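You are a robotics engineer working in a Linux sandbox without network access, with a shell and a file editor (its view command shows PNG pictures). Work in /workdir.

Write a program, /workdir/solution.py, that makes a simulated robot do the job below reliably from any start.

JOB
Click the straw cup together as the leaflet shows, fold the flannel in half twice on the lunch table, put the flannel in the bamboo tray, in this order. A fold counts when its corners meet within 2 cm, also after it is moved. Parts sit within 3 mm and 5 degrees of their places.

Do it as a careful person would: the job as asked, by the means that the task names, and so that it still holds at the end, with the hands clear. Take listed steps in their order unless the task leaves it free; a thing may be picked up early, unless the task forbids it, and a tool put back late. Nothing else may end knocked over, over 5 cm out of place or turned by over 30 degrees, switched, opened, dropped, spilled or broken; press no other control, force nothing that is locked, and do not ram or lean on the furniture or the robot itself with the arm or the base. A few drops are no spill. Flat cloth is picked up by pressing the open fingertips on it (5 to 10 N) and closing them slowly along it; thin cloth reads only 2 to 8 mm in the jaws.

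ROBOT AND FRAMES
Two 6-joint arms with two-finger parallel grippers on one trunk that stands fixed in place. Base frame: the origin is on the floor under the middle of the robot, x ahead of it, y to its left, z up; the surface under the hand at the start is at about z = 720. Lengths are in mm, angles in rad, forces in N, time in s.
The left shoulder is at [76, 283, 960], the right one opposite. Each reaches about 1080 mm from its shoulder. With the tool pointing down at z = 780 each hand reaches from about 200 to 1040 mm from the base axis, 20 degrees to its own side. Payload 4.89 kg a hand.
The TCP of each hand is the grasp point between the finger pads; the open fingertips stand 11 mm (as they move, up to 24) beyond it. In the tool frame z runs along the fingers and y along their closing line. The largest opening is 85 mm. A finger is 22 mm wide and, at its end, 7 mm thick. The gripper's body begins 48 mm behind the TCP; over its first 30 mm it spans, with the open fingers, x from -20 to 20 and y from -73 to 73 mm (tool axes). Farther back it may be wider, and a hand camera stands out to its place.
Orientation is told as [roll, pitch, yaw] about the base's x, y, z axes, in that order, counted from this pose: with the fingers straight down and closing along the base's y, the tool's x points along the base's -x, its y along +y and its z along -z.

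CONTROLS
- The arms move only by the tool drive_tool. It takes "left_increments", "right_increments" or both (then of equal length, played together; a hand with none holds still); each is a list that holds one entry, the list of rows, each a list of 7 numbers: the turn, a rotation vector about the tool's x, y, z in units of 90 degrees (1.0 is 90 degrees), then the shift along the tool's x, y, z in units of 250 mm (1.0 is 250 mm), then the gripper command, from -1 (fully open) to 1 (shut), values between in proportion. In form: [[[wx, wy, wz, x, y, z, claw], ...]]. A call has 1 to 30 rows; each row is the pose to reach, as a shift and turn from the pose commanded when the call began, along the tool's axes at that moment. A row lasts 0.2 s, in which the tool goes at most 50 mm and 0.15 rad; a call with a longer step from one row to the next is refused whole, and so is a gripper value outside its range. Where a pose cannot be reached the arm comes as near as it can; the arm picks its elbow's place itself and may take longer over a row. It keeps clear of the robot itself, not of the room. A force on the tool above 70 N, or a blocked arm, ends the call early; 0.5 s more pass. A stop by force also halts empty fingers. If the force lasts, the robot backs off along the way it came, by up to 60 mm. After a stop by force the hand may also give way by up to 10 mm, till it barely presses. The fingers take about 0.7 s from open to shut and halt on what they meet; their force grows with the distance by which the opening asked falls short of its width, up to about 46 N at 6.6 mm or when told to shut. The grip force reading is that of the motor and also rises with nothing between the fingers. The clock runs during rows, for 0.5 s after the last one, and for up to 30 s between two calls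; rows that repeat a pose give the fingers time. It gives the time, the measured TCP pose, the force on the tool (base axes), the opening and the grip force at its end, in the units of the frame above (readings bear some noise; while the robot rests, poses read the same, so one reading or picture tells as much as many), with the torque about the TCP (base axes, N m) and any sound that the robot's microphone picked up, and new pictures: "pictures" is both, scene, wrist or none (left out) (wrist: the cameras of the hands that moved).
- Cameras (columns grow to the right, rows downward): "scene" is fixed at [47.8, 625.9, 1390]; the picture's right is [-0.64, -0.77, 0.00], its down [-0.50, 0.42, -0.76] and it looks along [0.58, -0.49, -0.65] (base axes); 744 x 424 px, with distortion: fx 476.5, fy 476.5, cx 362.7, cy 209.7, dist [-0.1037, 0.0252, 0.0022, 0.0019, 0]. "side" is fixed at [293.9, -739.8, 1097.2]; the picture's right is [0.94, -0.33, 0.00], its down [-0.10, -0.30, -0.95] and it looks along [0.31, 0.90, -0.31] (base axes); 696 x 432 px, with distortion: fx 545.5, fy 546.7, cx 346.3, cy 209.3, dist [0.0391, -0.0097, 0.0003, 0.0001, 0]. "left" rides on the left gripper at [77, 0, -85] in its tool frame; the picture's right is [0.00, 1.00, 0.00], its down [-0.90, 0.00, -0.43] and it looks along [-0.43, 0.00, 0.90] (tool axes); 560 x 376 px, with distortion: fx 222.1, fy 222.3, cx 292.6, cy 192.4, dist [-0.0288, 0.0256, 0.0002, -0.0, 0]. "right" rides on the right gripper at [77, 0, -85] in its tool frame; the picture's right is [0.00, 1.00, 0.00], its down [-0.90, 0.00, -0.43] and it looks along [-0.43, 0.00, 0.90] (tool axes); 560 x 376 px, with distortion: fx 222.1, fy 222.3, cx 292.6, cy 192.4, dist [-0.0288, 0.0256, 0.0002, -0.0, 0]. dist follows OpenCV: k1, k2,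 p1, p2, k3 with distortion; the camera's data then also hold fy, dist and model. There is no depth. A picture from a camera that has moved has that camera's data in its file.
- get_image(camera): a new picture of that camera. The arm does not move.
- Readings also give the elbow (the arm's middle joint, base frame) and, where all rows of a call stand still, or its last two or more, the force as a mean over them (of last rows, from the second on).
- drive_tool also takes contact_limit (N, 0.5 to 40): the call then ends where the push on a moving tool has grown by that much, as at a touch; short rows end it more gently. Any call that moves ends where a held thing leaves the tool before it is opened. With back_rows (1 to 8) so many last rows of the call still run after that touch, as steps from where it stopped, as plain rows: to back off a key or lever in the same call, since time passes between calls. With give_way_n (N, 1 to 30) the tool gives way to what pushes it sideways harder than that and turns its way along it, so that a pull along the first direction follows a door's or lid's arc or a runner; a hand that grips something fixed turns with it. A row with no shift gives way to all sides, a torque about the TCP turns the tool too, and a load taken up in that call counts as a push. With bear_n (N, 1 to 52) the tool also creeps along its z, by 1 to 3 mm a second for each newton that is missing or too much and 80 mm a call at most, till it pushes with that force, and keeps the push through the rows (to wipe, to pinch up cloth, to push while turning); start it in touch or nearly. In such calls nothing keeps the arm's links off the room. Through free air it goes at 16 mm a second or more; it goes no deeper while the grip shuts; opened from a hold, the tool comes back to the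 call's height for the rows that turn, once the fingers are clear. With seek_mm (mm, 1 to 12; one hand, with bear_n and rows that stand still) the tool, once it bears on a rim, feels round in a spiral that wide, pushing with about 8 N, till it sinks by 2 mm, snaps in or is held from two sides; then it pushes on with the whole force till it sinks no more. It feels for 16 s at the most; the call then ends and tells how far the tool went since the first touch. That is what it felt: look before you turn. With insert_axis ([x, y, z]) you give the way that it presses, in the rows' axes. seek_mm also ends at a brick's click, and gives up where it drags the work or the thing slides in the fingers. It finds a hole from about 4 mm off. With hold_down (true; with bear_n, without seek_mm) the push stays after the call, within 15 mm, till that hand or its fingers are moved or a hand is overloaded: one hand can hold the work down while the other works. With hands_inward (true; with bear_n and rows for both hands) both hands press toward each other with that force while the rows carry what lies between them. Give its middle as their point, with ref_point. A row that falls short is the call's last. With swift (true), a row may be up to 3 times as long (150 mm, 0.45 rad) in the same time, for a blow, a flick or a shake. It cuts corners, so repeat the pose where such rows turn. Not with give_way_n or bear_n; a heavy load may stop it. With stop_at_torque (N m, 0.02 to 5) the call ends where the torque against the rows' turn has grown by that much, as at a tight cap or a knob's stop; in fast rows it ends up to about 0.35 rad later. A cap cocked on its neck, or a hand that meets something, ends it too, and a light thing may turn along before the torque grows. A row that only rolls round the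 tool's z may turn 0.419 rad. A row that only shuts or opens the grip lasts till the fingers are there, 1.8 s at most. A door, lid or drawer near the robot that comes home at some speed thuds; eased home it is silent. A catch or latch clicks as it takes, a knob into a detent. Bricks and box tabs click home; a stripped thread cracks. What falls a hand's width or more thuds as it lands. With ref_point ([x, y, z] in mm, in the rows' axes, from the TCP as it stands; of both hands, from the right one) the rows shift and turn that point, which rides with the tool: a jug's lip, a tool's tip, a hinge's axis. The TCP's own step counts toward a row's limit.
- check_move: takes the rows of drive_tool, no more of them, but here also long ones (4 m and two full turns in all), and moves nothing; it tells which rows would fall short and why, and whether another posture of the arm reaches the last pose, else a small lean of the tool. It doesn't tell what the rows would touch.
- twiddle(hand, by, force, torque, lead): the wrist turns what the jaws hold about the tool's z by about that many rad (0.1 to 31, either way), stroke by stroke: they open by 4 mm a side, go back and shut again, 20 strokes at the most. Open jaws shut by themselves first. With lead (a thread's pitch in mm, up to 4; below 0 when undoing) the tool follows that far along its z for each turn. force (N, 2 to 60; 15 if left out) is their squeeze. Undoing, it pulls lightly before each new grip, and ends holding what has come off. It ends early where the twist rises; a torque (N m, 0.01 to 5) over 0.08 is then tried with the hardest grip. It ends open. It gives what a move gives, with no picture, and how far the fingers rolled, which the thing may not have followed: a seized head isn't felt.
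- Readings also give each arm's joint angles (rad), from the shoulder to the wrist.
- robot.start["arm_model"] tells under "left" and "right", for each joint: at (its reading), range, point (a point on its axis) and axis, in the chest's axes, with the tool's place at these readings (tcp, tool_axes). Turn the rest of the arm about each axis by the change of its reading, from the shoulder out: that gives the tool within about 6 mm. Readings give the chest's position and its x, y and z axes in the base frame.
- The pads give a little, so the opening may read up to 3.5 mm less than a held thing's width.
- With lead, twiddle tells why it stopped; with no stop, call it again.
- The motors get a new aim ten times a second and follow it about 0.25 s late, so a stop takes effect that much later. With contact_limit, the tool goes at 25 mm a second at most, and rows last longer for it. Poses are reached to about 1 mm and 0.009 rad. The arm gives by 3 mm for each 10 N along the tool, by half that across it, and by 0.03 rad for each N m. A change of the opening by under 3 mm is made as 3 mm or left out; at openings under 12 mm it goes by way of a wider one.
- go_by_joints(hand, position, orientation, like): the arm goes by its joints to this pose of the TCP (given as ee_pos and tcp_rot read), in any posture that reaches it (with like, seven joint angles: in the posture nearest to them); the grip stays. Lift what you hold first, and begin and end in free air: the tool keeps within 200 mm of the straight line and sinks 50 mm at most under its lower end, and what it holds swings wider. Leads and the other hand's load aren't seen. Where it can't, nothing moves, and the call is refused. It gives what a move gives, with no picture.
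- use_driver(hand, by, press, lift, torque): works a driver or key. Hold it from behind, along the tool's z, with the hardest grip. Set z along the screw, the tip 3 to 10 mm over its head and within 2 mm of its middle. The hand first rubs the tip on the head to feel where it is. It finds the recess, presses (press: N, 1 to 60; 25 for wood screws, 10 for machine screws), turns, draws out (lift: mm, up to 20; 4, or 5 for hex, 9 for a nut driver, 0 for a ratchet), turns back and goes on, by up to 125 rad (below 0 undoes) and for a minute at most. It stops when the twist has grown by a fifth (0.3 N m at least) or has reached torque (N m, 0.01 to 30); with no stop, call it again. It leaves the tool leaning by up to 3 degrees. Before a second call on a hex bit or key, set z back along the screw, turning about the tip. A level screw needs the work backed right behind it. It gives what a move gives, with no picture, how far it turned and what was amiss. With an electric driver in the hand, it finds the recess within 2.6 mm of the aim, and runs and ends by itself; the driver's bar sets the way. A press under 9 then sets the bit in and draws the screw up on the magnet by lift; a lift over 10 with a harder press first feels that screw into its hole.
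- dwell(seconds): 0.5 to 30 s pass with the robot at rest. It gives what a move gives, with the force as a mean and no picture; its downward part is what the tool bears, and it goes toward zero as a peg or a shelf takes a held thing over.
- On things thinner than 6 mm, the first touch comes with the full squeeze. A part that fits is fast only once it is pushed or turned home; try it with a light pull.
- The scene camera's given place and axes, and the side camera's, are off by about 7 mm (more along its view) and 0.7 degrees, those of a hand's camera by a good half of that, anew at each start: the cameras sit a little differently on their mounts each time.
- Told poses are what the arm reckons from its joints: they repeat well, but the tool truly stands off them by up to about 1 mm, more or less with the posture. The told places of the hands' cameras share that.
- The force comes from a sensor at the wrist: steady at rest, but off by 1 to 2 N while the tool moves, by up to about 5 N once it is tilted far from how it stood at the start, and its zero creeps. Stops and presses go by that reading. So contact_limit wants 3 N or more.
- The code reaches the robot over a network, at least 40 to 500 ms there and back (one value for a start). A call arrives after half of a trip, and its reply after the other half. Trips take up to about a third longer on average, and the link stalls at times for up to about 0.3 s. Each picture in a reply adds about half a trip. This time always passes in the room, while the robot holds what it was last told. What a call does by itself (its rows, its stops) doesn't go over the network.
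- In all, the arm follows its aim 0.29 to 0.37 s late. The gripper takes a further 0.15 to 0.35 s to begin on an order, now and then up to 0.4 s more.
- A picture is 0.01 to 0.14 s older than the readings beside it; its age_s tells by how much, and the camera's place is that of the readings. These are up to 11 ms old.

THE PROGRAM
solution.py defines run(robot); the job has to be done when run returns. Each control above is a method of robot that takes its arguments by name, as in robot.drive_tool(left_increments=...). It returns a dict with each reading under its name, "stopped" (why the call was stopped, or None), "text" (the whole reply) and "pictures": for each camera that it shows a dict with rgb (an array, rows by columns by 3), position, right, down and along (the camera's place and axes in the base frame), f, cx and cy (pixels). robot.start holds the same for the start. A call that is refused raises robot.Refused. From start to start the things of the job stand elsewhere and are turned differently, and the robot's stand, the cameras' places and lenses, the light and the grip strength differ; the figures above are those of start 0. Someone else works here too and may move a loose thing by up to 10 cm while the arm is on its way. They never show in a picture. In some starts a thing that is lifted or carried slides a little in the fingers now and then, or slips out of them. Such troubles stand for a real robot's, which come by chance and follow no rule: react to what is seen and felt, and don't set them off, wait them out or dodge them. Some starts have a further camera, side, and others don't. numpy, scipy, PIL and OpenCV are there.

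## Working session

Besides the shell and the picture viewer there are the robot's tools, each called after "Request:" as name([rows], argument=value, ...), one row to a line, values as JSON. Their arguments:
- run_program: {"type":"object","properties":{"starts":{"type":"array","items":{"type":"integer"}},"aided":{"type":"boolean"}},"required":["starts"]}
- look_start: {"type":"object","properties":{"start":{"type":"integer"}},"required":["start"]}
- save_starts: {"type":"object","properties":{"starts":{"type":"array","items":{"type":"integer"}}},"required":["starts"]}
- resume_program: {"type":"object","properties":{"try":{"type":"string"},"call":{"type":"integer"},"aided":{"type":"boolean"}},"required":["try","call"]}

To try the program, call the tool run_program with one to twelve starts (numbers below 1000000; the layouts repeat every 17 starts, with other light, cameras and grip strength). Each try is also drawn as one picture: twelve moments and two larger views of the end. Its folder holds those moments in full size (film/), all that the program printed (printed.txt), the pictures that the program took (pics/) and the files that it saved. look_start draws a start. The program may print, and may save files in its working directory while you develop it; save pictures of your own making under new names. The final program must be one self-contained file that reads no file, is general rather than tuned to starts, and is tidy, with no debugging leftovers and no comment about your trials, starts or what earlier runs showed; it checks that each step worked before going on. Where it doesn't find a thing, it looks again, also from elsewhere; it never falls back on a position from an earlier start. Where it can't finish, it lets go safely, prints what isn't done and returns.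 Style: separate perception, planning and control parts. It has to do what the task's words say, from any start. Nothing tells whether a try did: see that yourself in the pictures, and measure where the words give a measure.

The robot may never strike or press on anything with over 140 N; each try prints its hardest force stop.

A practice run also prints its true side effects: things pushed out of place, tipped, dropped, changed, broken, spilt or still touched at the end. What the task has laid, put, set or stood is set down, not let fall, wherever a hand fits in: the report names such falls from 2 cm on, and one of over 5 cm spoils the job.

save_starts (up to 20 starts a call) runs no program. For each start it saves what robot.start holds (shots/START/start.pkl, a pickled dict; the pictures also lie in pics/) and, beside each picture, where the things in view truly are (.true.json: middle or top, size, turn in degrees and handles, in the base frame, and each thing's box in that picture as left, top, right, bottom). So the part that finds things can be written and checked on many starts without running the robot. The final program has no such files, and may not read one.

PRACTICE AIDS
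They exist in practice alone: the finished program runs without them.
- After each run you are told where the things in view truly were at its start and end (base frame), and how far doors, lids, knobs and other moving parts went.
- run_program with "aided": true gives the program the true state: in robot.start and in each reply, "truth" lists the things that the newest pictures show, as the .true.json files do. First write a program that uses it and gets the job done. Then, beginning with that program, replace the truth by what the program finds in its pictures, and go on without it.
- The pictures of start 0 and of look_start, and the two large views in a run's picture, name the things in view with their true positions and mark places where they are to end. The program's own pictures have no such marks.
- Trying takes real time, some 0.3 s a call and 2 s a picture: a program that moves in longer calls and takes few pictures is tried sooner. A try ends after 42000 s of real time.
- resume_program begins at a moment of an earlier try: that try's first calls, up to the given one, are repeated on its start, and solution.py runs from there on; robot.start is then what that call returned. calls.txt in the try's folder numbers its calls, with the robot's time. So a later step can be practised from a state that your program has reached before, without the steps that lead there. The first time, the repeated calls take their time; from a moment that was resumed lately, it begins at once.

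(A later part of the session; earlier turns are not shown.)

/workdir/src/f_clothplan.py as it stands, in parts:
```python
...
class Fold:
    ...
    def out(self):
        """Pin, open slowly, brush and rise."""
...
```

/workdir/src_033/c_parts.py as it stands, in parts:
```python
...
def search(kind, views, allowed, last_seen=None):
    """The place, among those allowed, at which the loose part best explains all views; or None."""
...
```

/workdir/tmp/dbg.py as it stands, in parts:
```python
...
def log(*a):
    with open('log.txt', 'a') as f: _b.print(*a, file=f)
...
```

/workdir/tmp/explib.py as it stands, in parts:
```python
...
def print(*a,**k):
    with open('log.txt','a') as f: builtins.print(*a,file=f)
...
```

Request:
run_program(starts=[255,256,257,258,260,261,266,267,268,269,270,271], aided=true)

```text
start 255: the program ran to its end; ended at 461 s after 182 calls; force stops 0; side effects: none; picture: runs/035_start255/film.png
truly, at the start (base frame, mm): two-handled cup holder middle [649.0, -45.0, 756.0], turned -11.0 degrees; white cup liner middle [646.0, -169.0, 773.0], turned -93.0 degrees; purple name band middle [639.0, -264.0, 735.0], turned -93.0 degrees; blue straw middle [644.0, -342.0, 790.0], turned -93.0 degrees; yellow cup lid middle [556.0, -168.0, 742.0], turned -93.0 degrees; pink mouthpiece middle [548.0, -252.0, 743.0], turned -93.0 degrees; green straw cover middle [549.0, -322.0, 762.0], turned -93.0 degrees; flannel middle [595.0, 195.0, 738.0], its own corners [[499.0, 207.0, 723.0], [582.0, 133.0, 723.0], [771.0, 226.0, 723.0], [561.0, 301.0, 725.0]], 38% lying open; lunch table top [750.0, 100.0, 720.0], turned 180.0 degrees; cloth tray top [519.0, 421.0, 725.0], turned -70.0 degrees; cup parts board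 middle [598.0, -245.0, 742.0], turned -93.0 degrees; bamboo tray middle [519.0, 421.0, 729.0], turned -70.0 degrees
truly, at the end (base frame, mm): two-handled cup holder middle [447.0, -427.0, 756.0], turned -90.0 degrees; white cup liner middle [646.0, -169.0, 773.0], turned -93.0 degrees; purple name band middle [639.0, -264.0, 735.0], turned -93.0 degrees; blue straw middle [644.0, -342.0, 790.0], turned -93.0 degrees; yellow cup lid middle [556.0, -168.0, 742.0], turned -93.0 degrees; pink mouthpiece middle [548.0, -252.0, 743.0], turned -93.0 degrees; green straw cover middle [549.0, -322.0, 762.0], turned -93.0 degrees; flannel middle [481.0, 328.0, 743.0], its own corners [[428.0, 393.0, 728.0], [441.0, 417.0, 734.0], [441.0, 416.0, 728.0], [493.0, 414.0, 728.0]], 25% lying open; lunch table top [750.0, 100.0, 720.0], turned 180.0 degrees; cloth tray top [479.0, 398.0, 725.0], turned -79.0 degrees; bamboo tray middle [479.0, 398.0, 729.0], turned -79.0 degrees; cup parts board middle [598.0, -245.0, 742.0], turned -93.0 degrees; straw cup leaflet middle [914.0, 163.0, 853.0], turned -75.0 degrees
Not done: put the flannel in the tray (the flannel does not come to lie in the tray).

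start 256: the program ran to its end; ended at 330 s after 112 calls; force stops 0; side effects: none; picture: runs/035_start256/film.png
truly, at the start (base frame, mm): two-handled cup holder middle [673.0, -20.0, 756.0], turned 111.0 degrees; white cup liner middle [690.0, -167.0, 773.0], turned -90.0 degrees; purple name band middle [687.0, -263.0, 735.0], turned -90.0 degrees; blue straw middle [695.0, -340.0, 790.0], turned -90.0 degrees; yellow cup lid middle [600.0, -170.0, 742.0], turned -90.0 degrees; pink mouthpiece middle [595.0, -255.0, 743.0], turned -90.0 degrees; green straw cover middle [600.0, -325.0, 762.0], turned -90.0 degrees; flannel middle [645.0, 195.0, 738.0], its own corners [[549.0, 207.0, 723.0], [632.0, 133.0, 723.0], [821.0, 226.0, 723.0], [611.0, 301.0, 725.0]], 38% lying open; lunch table top [800.0, 100.0, 720.0], turned 180.0 degrees; cloth tray top [665.0, 436.0, 725.0], turned -86.0 degrees; bamboo tray middle [665.0, 436.0, 729.0], turned -86.0 degrees; cup parts board middle [645.0, -245.0, 742.0], turned -90.0 degrees
truly, at the end (base frame, mm): two-handled cup holder middle [496.0, -425.0, 756.0], turned 90.0 degrees; white cup liner middle [690.0, -167.0, 773.0], turned -90.0 degrees; purple name band middle [687.0, -263.0, 735.0], turned -90.0 degrees; blue straw middle [695.0, -340.0, 790.0], turned -90.0 degrees; yellow cup lid middle [600.0, -170.0, 742.0], turned -90.0 degrees; pink mouthpiece middle [595.0, -255.0, 743.0], turned -90.0 degrees; green straw cover middle [600.0, -325.0, 762.0], turned -90.0 degrees; flannel middle [688.0, 468.0, 739.0], its own corners [[730.0, 534.0, 728.0], [729.0, 539.0, 739.0], [756.0, 522.0, 728.0], [720.0, 538.0, 729.0]], 26% lying open; lunch table top [800.0, 100.0, 720.0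], turned 180.0 degrees; cloth tray top [665.0, 436.0, 725.0], turned -86.0 degrees; bamboo tray middle [665.0, 436.0, 729.0], turned -86.0 degrees; cup parts board middle [645.0, -245.0, 742.0], turned -90.0 degrees

start 257: the program ran to its end; ended at 443 s after 166 calls; force stops 0; side effects: cloth tray was pushed out of place; picture: runs/035_start257/film.png
truly, at the start (base frame, mm): two-handled cup holder middle [623.0, -55.0, 756.0], turned -2.0 degrees; white cup liner middle [590.0, -217.0, 773.0], turned -90.0 degrees; purple name band middle [587.0, -313.0, 735.0], turned -90.0 degrees; blue straw middle [595.0, -390.0, 790.0], turned -90.0 degrees; yellow cup lid middle [500.0, -220.0, 742.0], turned -90.0 degrees; pink mouthpiece middle [495.0, -305.0, 743.0], turned -90.0 degrees; green straw cover middle [500.0, -375.0, 762.0], turned -90.0 degrees; flannel middle [545.0, 143.0, 740.0], its own corners [[450.0, 157.0, 723.0], [532.0, 83.0, 723.0], [719.0, 176.0, 723.0], [507.0, 241.0, 757.0]], 35% lying open; lunch table top [700.0, 50.0, 720.0], turned 180.0 degrees; cloth tray top [563.0, 322.0, 725.0], turned -93.0 degrees; cup parts board middle [545.0, -295.0, 742.0], turned -90.0 degrees; bamboo tray middle [563.0, 322.0, 729.0], turned -93.0 degrees; straw cup leaflet middle [868.0, 147.0, 853.0], turned -104.0 degrees
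truly, at the end (base frame, mm): two-handled cup holder middle [397.0, -476.0, 756.0], turned -90.0 degrees; white cup liner middle [590.0, -217.0, 773.0], turned -90.0 degrees; purple name band middle [587.0, -313.0, 735.0], turned -90.0 degrees; blue straw middle [595.0, -390.0, 790.0], turned -90.0 degrees; yellow cup lid middle [500.0, -220.0, 742.0], turned -90.0 degrees; pink mouthpiece middle [495.0, -305.0, 743.0], turned -90.0 degrees; green straw cover middle [500.0, -375.0, 762.0], turned -90.0 degrees; flannel middle [488.0, 381.0, 741.0], its own corners [[545.0, 469.0, 728.0], [567.0, 409.0, 743.0], [567.0, 429.0, 736.0], [554.0, 462.0, 735.0]], 28% lying open; lunch table top [700.0, 50.0, 720.0], turned 180.0 degrees; cloth tray top [522.0, 361.0, 725.0], turned -132.0 degrees; bamboo tray middle [522.0, 361.0, 729.0], turned -132.0 degrees; cup parts board middle [545.0, -295.0, 742.0], turned -90.0 degrees; straw cup leaflet middle [868.0, 147.0, 853.0], turned -104.0 degrees
Not done: put the flannel in the tray (the left hand does not reach).

start 258: the program ran to its end; ended at 323 s after 113 calls; force stops 0; side effects: none; picture: runs/035_start258/film.png
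truly, at the start (base frame, mm): two-handled cup holder middle [764.0, -62.0, 756.0], turned -139.0 degrees; white cup liner middle [761.0, -222.0, 773.0], turned -95.0 degrees; purple name band middle [750.0, -317.0, 735.0], turned -95.0 degrees; blue straw middle [752.0, -395.0, 790.0], turned -95.0 degrees; yellow cup lid middle [671.0, -218.0, 742.0], turned -95.0 degrees; pink mouthpiece middle [659.0, -302.0, 743.0], turned -95.0 degrees; green straw cover middle [658.0, -372.0, 762.0], turned -95.0 degrees; flannel middle [695.0, 145.0, 738.0], its own corners [[599.0, 157.0, 723.0], [682.0, 83.0, 723.0], [871.0, 176.0, 723.0], [661.0, 251.0, 725.0]], 38% lying open; lunch table top [850.0, 50.0, 720.0], turned 180.0 degrees; cloth tray top [612.0, 354.0, 725.0], turned -65.0 degrees; bamboo tray middle [612.0, 354.0, 729.0], turned -65.0 degrees; cup parts board middle [710.0, -296.0, 742.0], turned -95.0 degrees
truly, at the end (base frame, mm): two-handled cup holder middle [548.0, -480.0, 756.0], turned -90.0 degrees; white cup liner middle [761.0, -222.0, 773.0], turned -95.0 degrees; purple name band middle [750.0, -317.0, 735.0], turned -95.0 degrees; blue straw middle [752.0, -395.0, 790.0], turned -95.0 degrees; yellow cup lid middle [671.0, -218.0, 742.0], turned -95.0 degrees; pink mouthpiece middle [659.0, -302.0, 743.0], turned -95.0 degrees; green straw cover middle [658.0, -372.0, 762.0], turned -95.0 degrees; flannel middle [631.0, 401.0, 740.0], its own corners [[659.0, 472.0, 728.0], [662.0, 496.0, 757.0], [646.0, 490.0, 746.0], [665.0, 468.0, 728.0]], 25% lying open; lunch table top [850.0, 50.0, 720.0], turned 180.0 degrees; cloth tray top [612.0, 354.0, 725.0], turned -65.0 degrees; bamboo tray middle [612.0, 354.0, 729.0], turned -65.0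 degrees; cup parts board middle [710.0, -296.0, 742.0], turned -95.0 degrees

start 260: the program ran to its end; ended at 173 s after 72 calls; force stops 0; side effects: none; picture: runs/035_start260/film.png
truly, at the start (base frame, mm): two-handled cup holder middle [703.0, -32.0, 756.0], turned 85.0 degrees; white cup liner middle [746.0, -168.0, 773.0], turned -94.0 degrees; purple name band middle [736.0, -263.0, 735.0], turned -94.0 degrees; blue straw middle [739.0, -341.0, 790.0], turned -94.0 degrees; yellow cup lid middle [656.0, -165.0, 742.0], turned -94.0 degrees; pink mouthpiece middle [645.0, -249.0, 743.0], turned -94.0 degrees; green straw cover middle [645.0, -319.0, 762.0], turned -94.0 degrees; flannel middle [696.0, 194.0, 739.0], its own corners [[600.0, 207.0, 723.0], [682.0, 133.0, 723.0], [871.0, 224.0, 723.0], [663.0, 288.0, 757.0]], 36% lying open; lunch table top [850.0, 100.0, 720.0], turned 180.0 degrees; cloth tray top [705.0, 381.0, 725.0], turned -86.0 degrees; bamboo tray middle [705.0, 381.0, 729.0], turned -86.0 degrees; cup parts board middle [696.0, -243.0, 742.0], turned -94.0 degrees
truly, at the end (base frame, mm): two-handled cup holder middle [547.0, -424.0, 756.0], turned 90.0 degrees; white cup liner middle [746.0, -168.0, 773.0], turned -94.0 degrees; purple name band middle [736.0, -263.0, 735.0], turned -94.0 degrees; blue straw middle [739.0, -341.0, 790.0], turned -94.0 degrees; yellow cup lid middle [656.0, -165.0, 742.0], turned -94.0 degrees; pink mouthpiece middle [645.0, -249.0, 743.0], turned -94.0 degrees; green straw cover middle [645.0, -319.0, 762.0], turned -94.0 degrees; flannel middle [707.0, 56.0, 723.0], its own corners [[562.0, 211.0, 723.0], [565.0, -83.0, 724.0], [847.0, -97.0, 723.0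], [858.0, 188.0, 723.0]], 99% lying open; lunch table top [850.0, 100.0, 720.0], turned 180.0 degrees; cloth tray top [705.0, 381.0, 725.0], turned -86.0 degrees; bamboo tray middle [705.0, 381.0, 729.0], turned -86.0 degrees; straw cup leaflet middle [1014.0, 68.0, 853.0], turned -100.0 degrees; cup parts board middle [696.0, -243.0, 742.0], turned -94.0 degrees

start 261: the program ran to its end; ended at 481 s after 160 calls; force stops 0; side effects: cloth tray was pushed out of place; picture: runs/035_start261/film.png
truly, at the start (base frame, mm): two-handled cup holder middle [713.0, -18.0, 756.0], turned 83.0 degrees; white cup liner middle [745.0, -168.0, 773.0], turned -84.0 degrees; purple name band middle [751.0, -263.0, 735.0], turned -84.0 degrees; blue straw middle [767.0, -339.0, 790.0], turned -84.0 degrees; yellow cup lid middle [656.0, -179.0, 742.0], turned -84.0 degrees; pink mouthpiece middle [577.0, -191.0, 728.0], turned -60.0 degrees; green straw cover middle [671.0, -334.0, 762.0], turned -84.0 degrees; flannel middle [695.0, 195.0, 738.0], its own corners [[599.0, 207.0, 723.0], [682.0, 133.0, 723.0], [871.0, 226.0, 723.0], [665.0, 300.0, 724.0]], 37% lying open; lunch table top [850.0, 100.0, 720.0], turned 180.0 degrees; cloth tray top [651.0, 406.0, 725.0], turned -83.0 degrees; bamboo tray middle [651.0, 406.0, 729.0], turned -83.0 degrees; cup parts board middle [708.0, -250.0, 742.0], turned -84.0 degrees
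truly, at the end (base frame, mm): two-handled cup holder middle [547.0, -437.0, 756.0], turned 90.0 degrees; white cup liner middle [745.0, -168.0, 773.0], turned -84.0 degrees; purple name band middle [751.0, -263.0, 735.0], turned -84.0 degrees; blue straw middle [767.0, -339.0, 790.0], turned -84.0 degrees; yellow cup lid middle [656.0, -179.0, 742.0], turned -84.0 degrees; pink mouthpiece middle [577.0, -191.0, 728.0], turned -60.0 degrees; green straw cover middle [671.0, -334.0, 762.0], turned -84.0 degrees; flannel middle [654.0, 356.0, 741.0], its own corners [[647.0, 391.0, 728.0], [693.0, 453.0, 737.0], [717.0, 441.0, 741.0], [721.0, 429.0, 740.0]], 28% lying open; lunch table top [850.0, 100.0, 720.0], turned 180.0 degrees; cloth tray top [659.0, 315.0, 725.0], turned -49.0 degrees; bamboo tray middle [659.0, 315.0, 729.0], turned -49.0 degrees; cup parts board middle [708.0, -250.0, 742.0], turned -84.0 degrees

start 266: the program ran to its end; ended at 481 s after 182 calls; force stops 1, the hardest at 70 N; side effects: cloth tray was pushed out of place; picture: runs/035_start266/film.png
truly, at the start (base frame, mm): two-handled cup holder middle [714.0, -121.0, 756.0], turned 93.0 degrees; white cup liner middle [740.0, -267.0, 773.0], turned -90.0 degrees; purple name band middle [737.0, -363.0, 735.0], turned -90.0 degrees; blue straw middle [745.0, -440.0, 790.0], turned -90.0 degrees; yellow cup lid middle [650.0, -270.0, 742.0], turned -90.0 degrees; pink mouthpiece middle [645.0, -355.0, 743.0], turned -90.0 degrees; green straw cover middle [650.0, -425.0, 762.0], turned -90.0 degrees; flannel middle [695.0, 95.0, 738.0], its own corners [[599.0, 107.0, 723.0], [682.0, 33.0, 723.0], [871.0, 126.0, 723.0], [661.0, 201.0, 725.0]],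 38% lying open; lunch table top [850.0, 0.0, 720.0], turned 180.0 degrees; cloth tray top [718.0, 350.0, 725.0], turned -112.0 degrees; cup parts board middle [695.0, -345.0, 742.0], turned -90.0 degrees; bamboo tray middle [718.0, 350.0, 729.0], turned -112.0 degrees
truly, at the end (base frame, mm): two-handled cup holder middle [547.0, -523.0, 756.0], turned 90.0 degrees; white cup liner middle [740.0, -267.0, 773.0], turned -90.0 degrees; purple name band middle [737.0, -363.0, 735.0], turned -90.0 degrees; blue straw middle [745.0, -440.0, 790.0], turned -90.0 degrees; yellow cup lid middle [650.0, -270.0, 742.0], turned -90.0 degrees; pink mouthpiece middle [645.0, -355.0, 743.0], turned -90.0 degrees; green straw cover middle [650.0, -425.0, 762.0], turned -90.0 degrees; flannel middle [694.0, 396.0, 737.0], its own corners [[760.0, 353.0, 728.0], [714.0, 449.0, 727.0], [754.0, 442.0, 723.0], [747.0, 343.0, 733.0]], 35% lying open; lunch table top [850.0, 0.0, 720.0], turned 180.0 degrees; cloth tray top [638.0, 355.0, 725.0], turned -143.0 degrees; cup parts board middle [695.0, -345.0, 742.0], turned -90.0 degrees; bamboo tray middle [638.0, 355.0, 729.0], turned -143.0 degrees

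start 267: the program ran to its end; ended at 339 s after 119 calls; force stops 0; side effects: none; picture: runs/035_start267/film.png
truly, at the start (base frame, mm): two-handled cup holder middle [682.0, 9.0, 756.0], turned -168.0 degrees; white cup liner middle [690.0, -117.0, 773.0], turned -90.0 degrees; purple name band middle [687.0, -213.0, 735.0], turned -90.0 degrees; blue straw middle [695.0, -290.0, 790.0], turned -90.0 degrees; yellow cup lid middle [600.0, -120.0, 742.0], turned -90.0 degrees; pink mouthpiece middle [595.0, -205.0, 743.0], turned -90.0 degrees; green straw cover middle [600.0, -275.0, 762.0], turned -90.0 degrees; flannel middle [645.0, 245.0, 740.0], its own corners [[550.0, 258.0, 723.0], [632.0, 183.0, 723.0], [820.0, 278.0, 723.0], [613.0, 352.0, 741.0]], 37% lying open; lunch table top [800.0, 150.0, 720.0], turned 180.0 degrees; cloth tray top [576.0, 444.0, 725.0], turned -111.0 degrees; bamboo tray middle [576.0, 444.0, 729.0], turned -111.0 degrees; cup parts board middle [645.0, -195.0, 742.0], turned -90.0 degrees; straw cup leaflet middle [982.0, 232.0, 853.0], turned -81.0 degrees
truly, at the end (base frame, mm): two-handled cup holder middle [496.0, -370.0, 756.0], turned -90.0 degrees; white cup liner middle [690.0, -117.0, 773.0], turned -90.0 degrees; purple name band middle [687.0, -213.0, 735.0], turned -90.0 degrees; blue straw middle [695.0, -290.0, 790.0], turned -90.0 degrees; yellow cup lid middle [600.0, -120.0, 742.0], turned -90.0 degrees; pink mouthpiece middle [595.0, -205.0, 743.0], turned -90.0 degrees; green straw cover middle [600.0, -275.0, 762.0], turned -90.0 degrees; flannel middle [550.0, 478.0, 740.0], its own corners [[509.0, 535.0, 728.0], [520.0, 568.0, 733.0], [519.0, 567.0, 728.0],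 [510.0, 545.0, 731.0]], 26% lying open; lunch table top [800.0, 150.0, 720.0], turned 180.0 degrees; cloth tray top [576.0, 444.0, 725.0], turned -111.0 degrees; bamboo tray middle [576.0, 444.0, 729.0], turned -111.0 degrees; cup parts board middle [645.0, -195.0, 742.0], turned -90.0 degrees

start 268: the program ran to its end; ended at 324 s after 112 calls; force stops 0; side effects: none; picture: runs/035_start268/film.png
truly, at the start (base frame, mm): two-handled cup holder middle [603.0, -72.0, 756.0], turned 84.0 degrees; white cup liner middle [640.0, -217.0, 773.0], turned -90.0 degrees; purple name band middle [637.0, -313.0, 735.0], turned -90.0 degrees; blue straw middle [645.0, -390.0, 790.0], turned -90.0 degrees; yellow cup lid middle [550.0, -220.0, 742.0], turned -90.0 degrees; pink mouthpiece middle [545.0, -305.0, 743.0], turned -90.0 degrees; green straw cover middle [550.0, -375.0, 762.0], turned -90.0 degrees; flannel middle [595.0, 145.0, 738.0], its own corners [[499.0, 157.0, 723.0], [582.0, 83.0, 723.0], [771.0, 176.0, 723.0], [561.0, 251.0, 725.0]], 38% lying open; lunch table top [750.0, 50.0, 720.0], turned 180.0 degrees; cloth tray top [535.0, 386.0, 725.0], turned -96.0 degrees; cup parts board middle [595.0, -295.0, 742.0], turned -90.0 degrees; bamboo tray middle [535.0, 386.0, 729.0], turned -96.0 degrees
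truly, at the end (base frame, mm): two-handled cup holder middle [448.0, -469.0, 756.0], turned 90.0 degrees; white cup liner middle [640.0, -217.0, 773.0], turned -90.0 degrees; purple name band middle [637.0, -313.0, 735.0], turned -90.0 degrees; blue straw middle [645.0, -390.0, 790.0], turned -90.0 degrees; yellow cup lid middle [550.0, -220.0, 742.0], turned -90.0 degrees; pink mouthpiece middle [545.0, -305.0, 743.0], turned -90.0 degrees; green straw cover middle [550.0, -375.0, 762.0], turned -90.0 degrees; flannel middle [503.0, 417.0, 738.0], its own corners [[447.0, 472.0, 728.0], [433.0, 484.0, 740.0], [448.0, 489.0, 744.0], [447.0, 479.0, 732.0]], 26% lying open; lunch table top [750.0, 50.0, 720.0], turned 180.0 degrees; cloth tray top [535.0, 386.0, 725.0], turned -96.0 degrees; bamboo tray middle [535.0, 386.0, 729.0], turned -96.0 degrees; cup parts board middle [595.0, -295.0, 742.0], turned -90.0 degrees

start 269: the program ran to its end; ended at 482 s after 163 calls; force stops 1, the hardest at 91 N; side effects: cloth tray was pushed out of place; picture: runs/035_start269/film.png
truly, at the start (base frame, mm): two-handled cup holder middle [623.0, -137.0, 756.0], turned 17.0 degrees; white cup liner middle [640.0, -267.0, 773.0], turned -90.0 degrees; purple name band middle [637.0, -363.0, 735.0], turned -90.0 degrees; blue straw middle [645.0, -440.0, 790.0], turned -90.0 degrees; yellow cup lid middle [550.0, -270.0, 742.0], turned -90.0 degrees; pink mouthpiece middle [699.0, -269.0, 728.0], turned -23.0 degrees; green straw cover middle [550.0, -425.0, 762.0], turned -90.0 degrees; flannel middle [596.0, 94.0, 739.0], its own corners [[500.0, 107.0, 723.0], [582.0, 33.0, 723.0], [770.0, 128.0, 723.0], [566.0, 199.0, 724.0]],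 36% lying open; lunch table top [750.0, 0.0, 720.0], turned 180.0 degrees; cloth tray top [584.0, 306.0, 725.0], turned -105.0 degrees; bamboo tray middle [584.0, 306.0, 729.0], turned -105.0 degrees; cup parts board middle [595.0, -345.0, 742.0], turned -90.0 degrees; straw cup leaflet middle [914.0, 86.0, 853.0], turned -83.0 degrees
truly, at the end (base frame, mm): two-handled cup holder middle [448.0, -514.0, 756.0], turned 90.0 degrees; white cup liner middle [640.0, -267.0, 773.0], turned -90.0 degrees; purple name band middle [637.0, -363.0, 735.0], turned -90.0 degrees; blue straw middle [645.0, -440.0, 790.0], turned -90.0 degrees; yellow cup lid middle [550.0, -270.0, 742.0], turned -90.0 degrees; pink mouthpiece middle [699.0, -269.0, 728.0], turned -23.0 degrees; green straw cover middle [550.0, -425.0, 762.0], turned -90.0 degrees; flannel middle [582.0, 333.0, 743.0], its own corners [[631.0, 314.0, 728.0], [680.0, 338.0, 724.0], [658.0, 323.0, 723.0], [631.0, 309.0, 733.0]], 27% lying open; lunch table top [750.0, 0.0, 720.0], turned 180.0 degrees; cloth tray top [516.0, 374.0, 725.0], turned -166.0 degrees; bamboo tray middle [516.0, 374.0, 729.0], turned -166.0 degrees; cup parts board middle [595.0, -345.0, 742.0], turned -90.0 degrees; straw cup leaflet middle [914.0, 86.0, 853.0], turned -83.0 degrees

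start 270: the program ran to its end; ended at 311 s after 113 calls; force stops 0; side effects: none; picture: runs/035_start270/film.png
truly, at the start (base frame, mm): two-handled cup holder middle [709.0, -54.0, 756.0], turned 176.0 degrees; white cup liner middle [690.0, -167.0, 773.0], turned -90.0 degrees; purple name band middle [687.0, -263.0, 735.0], turned -90.0 degrees; blue straw middle [695.0, -340.0, 790.0], turned -90.0 degrees; yellow cup lid middle [600.0, -170.0, 742.0], turned -90.0 degrees; pink mouthpiece middle [595.0, -255.0, 743.0], turned -90.0 degrees; green straw cover middle [600.0, -325.0, 762.0], turned -90.0 degrees; flannel middle [645.0, 195.0, 739.0], its own corners [[550.0, 207.0, 723.0], [632.0, 133.0, 723.0], [819.0, 223.0, 723.0], [607.0, 297.0, 740.0]], 36% lying open; lunch table top [800.0, 100.0, 720.0], turned 180.0 degrees; cloth tray top [599.0, 415.0, 725.0], turned -111.0 degrees; cup parts board middle [645.0, -245.0, 742.0], turned -90.0 degrees; bamboo tray middle [599.0, 415.0, 729.0], turned -111.0 degrees
truly, at the end (base frame, mm): two-handled cup holder middle [497.0, -420.0, 756.0], turned 90.0 degrees; white cup liner middle [690.0, -167.0, 773.0], turned -90.0 degrees; purple name band middle [687.0, -263.0, 735.0], turned -90.0 degrees; blue straw middle [695.0, -340.0, 790.0], turned -90.0 degrees; yellow cup lid middle [600.0, -170.0, 742.0], turned -90.0 degrees; pink mouthpiece middle [595.0, -255.0, 743.0], turned -90.0 degrees; green straw cover middle [600.0, -325.0, 762.0], turned -90.0 degrees; flannel middle [574.0, 458.0, 741.0], its own corners [[558.0, 531.0, 728.0], [543.0, 542.0, 740.0], [538.0, 529.0, 728.0], [546.0, 535.0, 730.0]], 25% lying open; lunch table top [800.0, 100.0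, 720.0], turned 180.0 degrees; cloth tray top [599.0, 415.0, 725.0], turned -111.0 degrees; bamboo tray middle [599.0, 415.0, 729.0], turned -111.0 degrees; cup parts board middle [645.0, -245.0, 742.0], turned -90.0 degrees; straw cup leaflet middle [974.0, 219.0, 853.0], turned -77.0 degrees

start 271: the program ran to its end; ended at 484 s after 150 calls; force stops 0; side effects: cloth tray was pushed out of place; cloth tray is still touched; face cloth is still touched; picture: runs/035_start271/film.png
truly, at the start (base frame, mm): two-handled cup holder middle [776.0, -101.0, 756.0], turned -129.0 degrees; white cup liner middle [755.0, -272.0, 773.0], turned -96.0 degrees; purple name band middle [742.0, -367.0, 735.0], turned -96.0 degrees; blue straw middle [742.0, -445.0, 790.0], turned -96.0 degrees; yellow cup lid middle [665.0, -265.0, 742.0], turned -96.0 degrees; pink mouthpiece middle [651.0, -349.0, 743.0], turned -96.0 degrees; green straw cover middle [649.0, -419.0, 762.0], turned -96.0 degrees; flannel middle [695.0, 95.0, 738.0], its own corners [[599.0, 107.0, 723.0], [682.0, 33.0, 723.0], [871.0, 126.0, 723.0], [661.0, 201.0, 725.0]], 38% lying open; lunch table top [850.0, 0.0, 720.0], turned 180.0 degrees; cloth tray top [654.0, 338.0, 725.0], turned -57.0 degrees; cup parts board middle [702.0, -345.0, 742.0], turned -96.0 degrees; bamboo tray middle [654.0, 338.0, 729.0], turned -57.0 degrees
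truly, at the end (base frame, mm): two-handled cup holder middle [547.0, -533.0, 756.0], turned -90.0 degrees; white cup liner middle [755.0, -272.0, 773.0], turned -96.0 degrees; purple name band middle [742.0, -367.0, 735.0], turned -96.0 degrees; blue straw middle [742.0, -445.0, 790.0], turned -96.0 degrees; yellow cup lid middle [665.0, -265.0, 742.0], turned -96.0 degrees; pink mouthpiece middle [651.0, -349.0, 743.0], turned -96.0 degrees; green straw cover middle [649.0, -419.0, 762.0], turned -96.0 degrees; flannel middle [618.0, 362.0, 744.0], its own corners [[643.0, 390.0, 727.0], [660.0, 398.0, 745.0], [672.0, 390.0, 747.0], [653.0, 387.0, 738.0]], 23% lying open; lunch table top [850.0, 0.0, 720.0], turned 180.0 degrees; cloth tray top [529.0, 331.0, 725.0], turned -112.0 degrees; bamboo tray middle [529.0, 331.0, 729.0], turned -112.0 degrees; cup parts board middle [702.0, -345.0, 742.0], turned -96.0 degrees
```

```bash
cd /workdir; python3 tmp/fs2.py 035 | grep -v "spread\|put_in" | cut -c1-170; cat > tmp/pk2.py <<'E'
import sys,glob,re,numpy as np
for d in sorted(glob.glob(f'/workdir/runs/{sys.argv[1]}_start*')):
    L=open(d+'/log.txt').read().split('\n'); stage=None; out=[]
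    for l in L:
        m=re.match(r'>> (lay_out|fold_once|fold_again|put_in_tray)',l)
        if m: stage=m[1]
        if l.startswith('<< observe') and stage=='put_in_tray': break
        if re.match(r'   [\d.]+ [lr] n',l): prev=l
        if l.startswith('   CLOTH'):
            C=np.array(eval(re.search(r'\[\[.*?\]\]',l)[0]))
            if stage=='lay_out': c0=C.mean(0); idx=[int(np.argmax((C-c0)@d)) for d in ([-1,1,0],[1,1,0],[1,-1,0],[-1,-1,0])]
            elif stage=='put_in_tray' and 'peek' in l:
                C=C[idx]; y=np.radians(float(re.search(r' y(-?\d+)',prev)[1]))
                R=np.array([[np.cos(y),-np.sin(y),0],[np.sin(y),np.cos(y),0],[0,0,1]]); D=(C-C.mean(0))@R
                out.append(f"{max(np.hypot(*(a-b)[:2]) for a in C for b in C):.0f}"+str(D[:,:2].round().astype(int).tolist()).replace(' ',''))
    print(d[-3:],[l for l in L if l.startswith('VAR')])
    if len(out)>6:
        print('   table',out[0],'carried',out[5],'released',out[6]); print('   pats',*out[8:])
E
python3 tmp/pk2.py 035; grep -n "!!" runs/035_start260/log.txt
```

```text
035_start255 0(9,50) 
   fold_o: f4/-0 f5/0 g4.4 z10,16 g-23,12 s-6,29 t37 [303,141,298,145]r8 
   fold_a: f7/-0 g6.4 MAX 26 [[-22,-8],[4,-4],[0,1]] z[3,9,7,19] t39 [141,152,149,142]r7 
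035_start256 1(3,50) 
   fold_o: f4/-0 f4/-0 g4.1 z9,14 g3,1 s-8,36 t29 [290,144,299,143]r5 
   fold_a: f7/-0 g6.7 MAX 35 [[4,-8],[-13,24],[3,2]] z[3,7,3,19] t52 [170,141,156,142]r19 
035_start257 2(22,50) 
   fold_o: f4/-0 f5/-1 g4.0 z22,13 g-4,-6 s-4,31 t28 [303,145,300,146]r9 
   fold_a: f7/-1 g7.7 MAX 15 [[-2,-2],[-6,-14],[0,-6]] z[3,17,16,26] t36 [139,151,138,154]r10 
035_start258 3(9,62) 
   fold_o: f4/-1 f4/-1 g4.3 z13,34 g-5,0 s3,45 t36 [296,136,289,143]r10 
   fold_a: f7/-0 g6.9 MAX 28 [[-5,3],[8,-20],[-7,4]] z[3,8,15,27] t43 [140,153,137,134]r7 
035_start260 5(3,62) 
   fold_o: f4/-0 f5/6 f10/9 f13/9 !! get down to the table (0.99 y55 t11 [292,292,291,295]r9) !!!! STOP
035_start261 6(22,62) 
   fold_o: f4/-1 f4/-1 g3.7 z14,22 g-2,4 s-1,34 t31 [290,142,291,141]r8 
   fold_a: f7/-1 g7.6 MAX 10 [[0,-1],[4,-2],[-4,4]] z[3,9,13,31] t40 [138,150,146,138]r11 
035_start266 11(9,50) 
   fold_o: f4/-0 f5/-0 g2.8 z13,15 g-4,4 s-1,36 t26 [301,147,304,147]r10 
   fold_a: f7/-0 g7.1 MAX 8 [[-2,-2],[5,-7],[0,-2]] z[3,9,14,23] t38 [138,148,154,150]r11 
035_start267 12(3,50) 
   fold_o: SLIDE (1.0 y112 t9 [299,289,297,296]r6) f4/-1 f5/1 g3.5 z20,20 g-1,3 s-1,30 t26 [300,144,298,143]r7 
   fold_a: f7/-0 g8.5 MAX 15 [[2,3],[1,15],[-1,15]] z[3,8,7,24] t41 [153,154,150,141]r6 
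035_start268 13(22,50) 
   fold_o: f4/-0 f4/-1 g2.5 z16,14 g1,0 s-5,36 t30 [290,141,301,145]r8 
   fold_a: f7/-0 g6.8 MAX 9 [[2,-5],[-2,-9],[-5,-2]] z[3,9,15,25] t40 [137,149,145,148]r8 
035_start269 14(9,62) 
   fold_o: f5/0 f4/-1 g2.6 z14,15 g-1,0 s-6,40 t36 [287,141,294,140]r5 
   fold_a: f7/3 f7/0 g6.9 MAX 6 [[2,-5],[0,1],[1,-2]] z[3,8,13,24] t38 [141,140,141,144]r8 
035_start270 15(3,62) 
   fold_o: f4/-0 f5/-0 g3.0 z8,14 g2,14 s-6,32 t36 [293,147,302,143]r10 
   fold_a: f7/-0 g7.2 MAX 20 [[1,-4],[13,-11],[-2,1]] z[3,8,13,24] t37 [139,151,150,139]r8 
035_start271 16(22,62) 
   fold_o: f4/0 f4/-0 g4.8 z14,17 g0,3 s-6,30 t36 [286,136,291,142]r8 
   fold_a: f7/0 g7.7 MAX 10 [[2,-5],[0,-1],[-3,4]] z[3,8,13,27] t38 [141,149,144,139]r7 
255 ['VAR 0 (9, 50)']
   table 26[[-1,5],[9,-16],[-7,5],[0,6]] carried 22[[-4,2],[14,2],[-8,0],[-2,-5]] released 22[[-2,2],[13,-8],[-5,2],[-7,3]]
   pats 29[[-4,4],[17,-10],[-6,2],[-8,4]] 31[[-3,5],[18,-11],[-6,3],[-9,3]] 31[[-4,4],[18,-10],[-5,2],[-9,4]] 33[[-3,-6],[19,-2],[-6,-3],[-11,10]]
256 ['VAR 1 (3, 50)']
   table 35[[-4,-2],[-12,-6],[21,7],[-5,1]] carried 39[[-3,1],[-13,5],[26,0],[-10,-6]] released 50[[-9,0],[-19,0],[31,7],[-3,-7]]
   pats 51[[-8,-1],[-17,-3],[32,6],[-7,-2]] 51[[-7,-2],[-17,-3],[33,6],[-8,-1]] 51[[-7,-1],[-18,-3],[32,6],[-7,-1]] 39[[-3,-2],[-14,-5],[24,6],[-7,1]]
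257 ['VAR 2 (22, 50)']
   table 15[[2,6],[2,3],[-2,-9],[-2,1]] carried 5[[1,2],[1,1],[-2,-2],[0,-2]] released 19[[-6,4],[5,7],[8,-9],[-7,-3]]
   pats 18[[-6,4],[5,7],[7,-8],[-6,-2]] 18[[-5,3],[5,7],[8,-9],[-7,-2]] 18[[-6,3],[5,7],[8,-8],[-8,-2]] 25[[-1,-11],[8,-3],[5,4],[-12,11]]
258 ['VAR 3 (9, 62)']
   table 28[[2,3],[7,2],[-18,-6],[9,1]] carried 33[[7,2],[14,1],[-19,6],[-3,-9]] released 29[[3,-1],[12,3],[-16,-5],[1,3]]
   pats 29[[3,-1],[12,3],[-16,-5],[0,3]] 29[[4,-2],[13,3],[-15,-5],[-1,4]] 29[[4,-1],[12,3],[-16,-5],[-1,4]] 29[[4,-9],[11,-10],[-14,4],[-1,15]]
260 ['VAR 5 (3, 62)']
261 ['VAR 6 (22, 62)']
   table 10[[0,0],[-1,-1],[-4,1],[5,0]] carried 7[[2,3],[1,-1],[-4,2],[1,-3]] released 8[[-4,1],[4,1],[3,2],[-3,-4]]
   pats 7[[-4,0],[3,1],[3,2],[-2,-3]] 8[[-4,1],[4,1],[3,1],[-2,-3]] 8[[-4,1],[4,1],[3,1],[-3,-3]] 18[[-2,-5],[6,-4],[3,-1],[-6,10]]
266 ['VAR 11 (9, 50)']
   table 8[[2,2],[2,-1],[-5,0],[1,0]] carried 10[[2,1],[4,0],[-6,1],[0,-2]] released 13[[0,1],[7,1],[-1,-1],[-6,0]]
   pats 13[[0,0],[7,1],[-1,-1],[-6,0]] 15[[-1,0],[8,0],[0,-1],[-7,1]] 14[[0,1],[7,0],[0,-2],[-7,1]] 32[[2,-8],[8,-13],[1,8],[-10,13]]
267 ['VAR 12 (3, 50)']
   table 15[[-6,-6],[-4,-3],[4,5],[6,4]] carried 21[[-10,3],[-7,0],[6,0],[11,-3]] released 31[[-9,-15],[-4,-5],[6,8],[7,12]]
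   pats 31[[-9,-15],[-4,-5],[6,8],[7,12]] 33[[-10,-16],[-5,-4],[8,8],[7,12]] 33[[-10,-16],[-5,-4],[7,8],[8,12]] 35[[-13,-15],[-8,-6],[10,10],[11,11]]
268 ['VAR 13 (22, 50)']
   table 9[[2,4],[-3,2],[-2,-5],[4,-1]] carried 8[[1,2],[-3,1],[-2,-1],[4,-2]] released 12[[-4,3],[2,6],[6,-4],[-4,-5]]
   pats 13[[-4,3],[1,6],[7,-4],[-4,-5]] 13[[-4,2],[1,6],[7,-4],[-4,-4]] 13[[-4,2],[1,6],[7,-4],[-4,-4]] 18[[-3,-9],[1,-4],[8,3],[-6,9]]
269 ['VAR 14 (9, 62)']
   table 6[[2,1],[-3,-2],[2,1],[-1,0]] carried 9[[0,4],[-2,1],[2,0],[0,-5]] released 26[[-2,-16],[1,3],[7,8],[-6,5]]
   pats 27[[-4,-16],[1,5],[9,7],[-6,4]] 26[[-4,-15],[2,3],[9,7],[-7,5]] 25[[-4,-14],[1,4],[10,7],[-7,4]] 20[[-7,-10],[3,-1],[9,3],[-5,8]]
270 ['VAR 15 (3, 62)']
   table 20[[5,0],[1,-1],[-13,2],[7,-1]] carried 17[[6,5],[4,2],[-11,2],[1,-9]] released 32[[12,-12],[2,-2],[-14,7],[-1,6]]
   pats 32[[11,-13],[2,-2],[-13,8],[0,7]] 32[[12,-14],[2,-2],[-13,7],[-1,9]] 32[[12,-13],[2,-2],[-13,7],[-1,8]] 20[[9,-8],[0,1],[-10,-1],[0,8]]
271 ['VAR 16 (22, 62)']
   table 10[[0,1],[-5,-1],[-1,0],[5,1]] carried 11[[4,2],[-6,0],[-2,0],[5,-3]] released 18[[-10,2],[-5,2],[8,-3],[7,-1]]
   pats 17[[-9,2],[-5,2],[7,-4],[7,-1]] 18[[-9,2],[-5,1],[8,-4],[7,1]] 19[[-9,2],[-5,1],[8,-4],[6,1]] 45[[-11,-18],[-5,-13],[14,7],[2,24]]
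125:!! pinch: the outer finger does not get down to the table
126:!! fold_once: the outer finger does not get down to the table
143:!! STOP
```

```bash
cd /workdir; cat > tmp/pk1.py <<'E'
import sys,glob,re,numpy as np
for d in sorted(glob.glob(f'/workdir/runs/{sys.argv[1]}_start*')):
    L=open(d+'/log.txt').read().split('\n'); stage=None; rows={'l':[],'r':[]}; P={}; 
    for l in L:
        m=re.match(r'>> (lay_out|fold_once|fold_again|put_in_tray)',l)
        if m: stage=m[1]
        m=re.match(r'   [\d.]+ ([lr]) n',l)
        if m: P[m[1]]=(np.array(eval(re.search(r'> (\[.*?\])',l)[1])),np.radians(float(re.search(r' y(-?\d+)',l)[1])),float(re.search(r' g([\d.]+)',l)[1]))
        if l.startswith('   CLOTH'):
            C=np.array(eval(re.search(r'\[\[.*?\]\]',l)[0]))
            if stage=='lay_out': c0=C.mean(0); idx=[int(np.argmax((C-c0)@d)) for d in ([-1,1,0],[1,1,0],[1,-1,0],[-1,-1,0])]
            elif stage=='fold_once' and 'peek' in l:
                C=C[idx]
                for h,u,b in (('l',1,0),('r',2,3)):
                    p,y,g=P[h]; R=np.array([[np.cos(y),-np.sin(y),0],[np.sin(y),np.cos(y),0],[0,0,1]])
                    rows[h].append((((C[u]-p*[1,1,0])@R).round().astype(int),C[u],C[b],g))
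    for h in sys.argv[2]:
        r=rows[h]
        if not r: continue
        b0=r[0][2]
        print(d[-3:],h,'hand',' '.join(f'{x[0][0]},{x[0][1]},{x[0][2]}' for x in r[:7]),'| g',r[3][3])
        print('      up',' '.join(f'{(x[1]-b0)[0]:.0f},{(x[1]-b0)[1]:.0f},{x[1][2]:.0f}' for x in r[6:]),' | bottom',' '.join(f'{(x[2]-b0)[0]:.0f},{(x[2]-b0)[1]:.0f}' for x in r[5:]))
E
python3 tmp/pk1.py 035 r; python3 tmp/pk1.py 035 l; grep -A75 ">> fold_once" runs/035_start256/log.txt | grep " r n" | cut -c1-120
```

```text
255 r hand -3,-12,3 -3,2,4 -3,2,4 -3,2,17 -3,3,75 -4,3,45 -3,5,21 | g 4.4
      up 24,45,21 21,41,32 8,30,25 -1,24,16 -1,24,16  | bottom 5,0 6,-4 11,-4 11,-4 11,-5 11,-5
256 r hand 3,-11,3 0,3,5 1,2,5 0,2,17 1,3,75 1,4,46 2,5,22 | g 4.1
      up 18,49,22 7,46,19 3,42,13 0,37,14 0,37,14  | bottom 1,0 1,0 2,3 2,3 1,1 1,1
257 r hand -4,-8,3 -4,2,10 -4,2,10 -4,2,23 -5,2,82 -5,3,53 -7,3,28 | g 4.0
      up 24,42,28 14,38,24 9,31,18 2,24,13 2,24,13  | bottom 0,0 -3,-6 -2,-5 -2,-5 -4,-7 -4,-7
258 r hand 2,-13,3 2,3,5 2,3,5 2,2,16 3,3,76 4,4,47 5,4,23 | g 4.3
      up 24,53,23 26,51,13 29,50,15 -15,38,32 -13,37,34  | bottom 5,-4 -1,-10 -12,-6 -12,-6 -13,-8 -13,-8
255 l hand 3,8,7 3,0,14 2,-1,14 2,-2,25 3,-2,84 4,-2,55 4,-2,31 | g 4.4
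      up 20,-30,31 17,-20,26 18,-20,26 -18,-14,9 -17,-14,10  | bottom 0,-1 -41,-6 -39,-9 -39,-9 -40,-8 -40,-8
256 l hand 3,7,16 3,0,27 4,0,27 3,0,39 5,0,98 5,0,69 5,-1,44 | g 4.3
      up 25,-30,44 17,-24,38 -6,-9,13 -7,-9,9 -7,-9,9  | bottom 1,0 -5,-1 -3,-1 -3,-2 -4,-1 -4,-1
257 l hand 4,14,3 4,0,7 4,-1,7 4,-2,19 4,-2,78 4,-3,49 5,-3,25 | g 3.3
      up 22,-26,25 24,-26,19 4,-9,30 -3,-5,22 -2,-5,22  | bottom 0,1 -7,0 -5,-3 -5,-2 -6,-1 -6,-1
258 l hand 3,17,11 4,0,16 4,0,16 4,0,28 5,0,87 6,-1,58 6,-1,34 | g 4.3
      up 24,-31,34 20,-23,40 2,-5,25 -3,-1,13 -3,-1,13  | bottom -1,-2 -10,-4 -7,-5 -7,-5 -8,-4 -8,-4
   137.4 r n9 [776.4, -49.5, 56.1] > [776.9, -51.2, 55.1] y43 l4 F[0.1, -0.1, 0.5] g52.5/0.1 wrist  
   145.2 r n2 [776.4, -49.5, 40.1] > [776.4, -48.9, 40.6] y44 l4 F[0.4, 0.0, 0.0] g52.5/0.1  
   147.3 r n12 [776.4, -49.5, 5.1] > [776.7, -49.0, 26.2] y44 l4 F[-0.4, -0.4, 2.2] g52.5/0.1 3.5 stopped in row 7 (righ
   148.6 r n2 [779.9, -53.1, 32.8] > [779.5, -53.6, 32.4] y44 l12 F[-0.2, 1.5, -0.4] g52.5/0.0  
   150.1 r n12 [779.9, -53.1, -2.2] > [779.4, -53.1, 26.4] y44 l12 F[-0.8, 0.8, 0.7] g52.5/0.0 3.5 stopped in row 4 (rig
   172.3 r n30 [764.5, -37.1, 23.4] > [764.8, -37.0, 26.5] y44 l7 F[-0.7, 0.5, 6.1] g4.3/5.6 wrist  
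   179.3 r n6 [762.8, -35.3, 23.6] > [764.0, -36.3, 26.6] y44 l7 F[0.9, -1.6, 5.6] g4.1/4.6 wrist  
   180.8 r n2 [762.8, -35.3, 38.6] > [763.5, -35.9, 38.7] y44 l7 F[0.4, 0.2, -0.7] g4.1/5.0 wrist  
   183.8 r n7 [689.7, -0.5, 97.3] > [689.9, -0.8, 96.9] y78 l9 F[0.7, 0.1, -0.7] g2.3/40.7 wrist  
   186.3 r n7 [583.7, 14.6, 68.1] > [583.9, 14.8, 68.1] y104 l10 F[1.0, 0.5, 0.1] g2.3/40.4 wrist  
   188.5 r n6 [520.5, -22.2, 43.9] > [521.0, -22.3, 43.5] y134 l12 F[0.8, 0.4, -0.1] g2.3/41.3 wrist  
   191.7 r n7 [516.9, -25.7, 34.0] > [517.0, -25.9, 34.1] y134 l12 F[1.5, 0.9, 1.3] g18.3/0.5 wrist  
   194.2 r n7 [508.0, -34.2, 34.9] > [508.3, -34.3, 35.3] y134 l12 F[1.6, 0.9, 0.3] g42.9/0.5 wrist  
   196.7 r n7 [477.2, -63.9, 52.1] > [477.4, -63.8, 52.0] y134 l12 F[1.1, 0.3, -1.0] g51.9/0.0 wrist  
   198.5 r n4 [477.2, -63.9, 124.3] > [477.2, -64.4, 123.8] y134 l12 F[0.5, -0.4, -1.0] g51.9/0.1 wrist  
   209.2 r n22 [576.4, 177.0, 235.1] > [576.2, 177.0, 234.4] y0 l8 F[0.1, -0.3, -0.3] g84.7/0.1 wrist  
   213.2 r n15 [567.0, -385.0, 260.0] > [567.2, -385.3, 259.9] y-0 l0 F[-0.2, 0.6, -0.3] g84.7/0.1  Traceback (most recent call last):
  File "/workdir/tmp/pk1.py", line 21, in <module>
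    print(d[-3:],h,'hand',' '.join(f'{x[0][0]},{x[0][1]},{x[0][2]}' for x in r[:7]),'| g',r[3][3])
                                                                                          ~^^^
IndexError: list index out of range
Traceback (most recent call last):
  File "/workdir/tmp/pk1.py", line 21, in <module>
    print(d[-3:],h,'hand',' '.join(f'{x[0][0]},{x[0][1]},{x[0][2]}' for x in r[:7]),'| g',r[3][3])
                                                                                          ~^^^
IndexError: list index out of range
```

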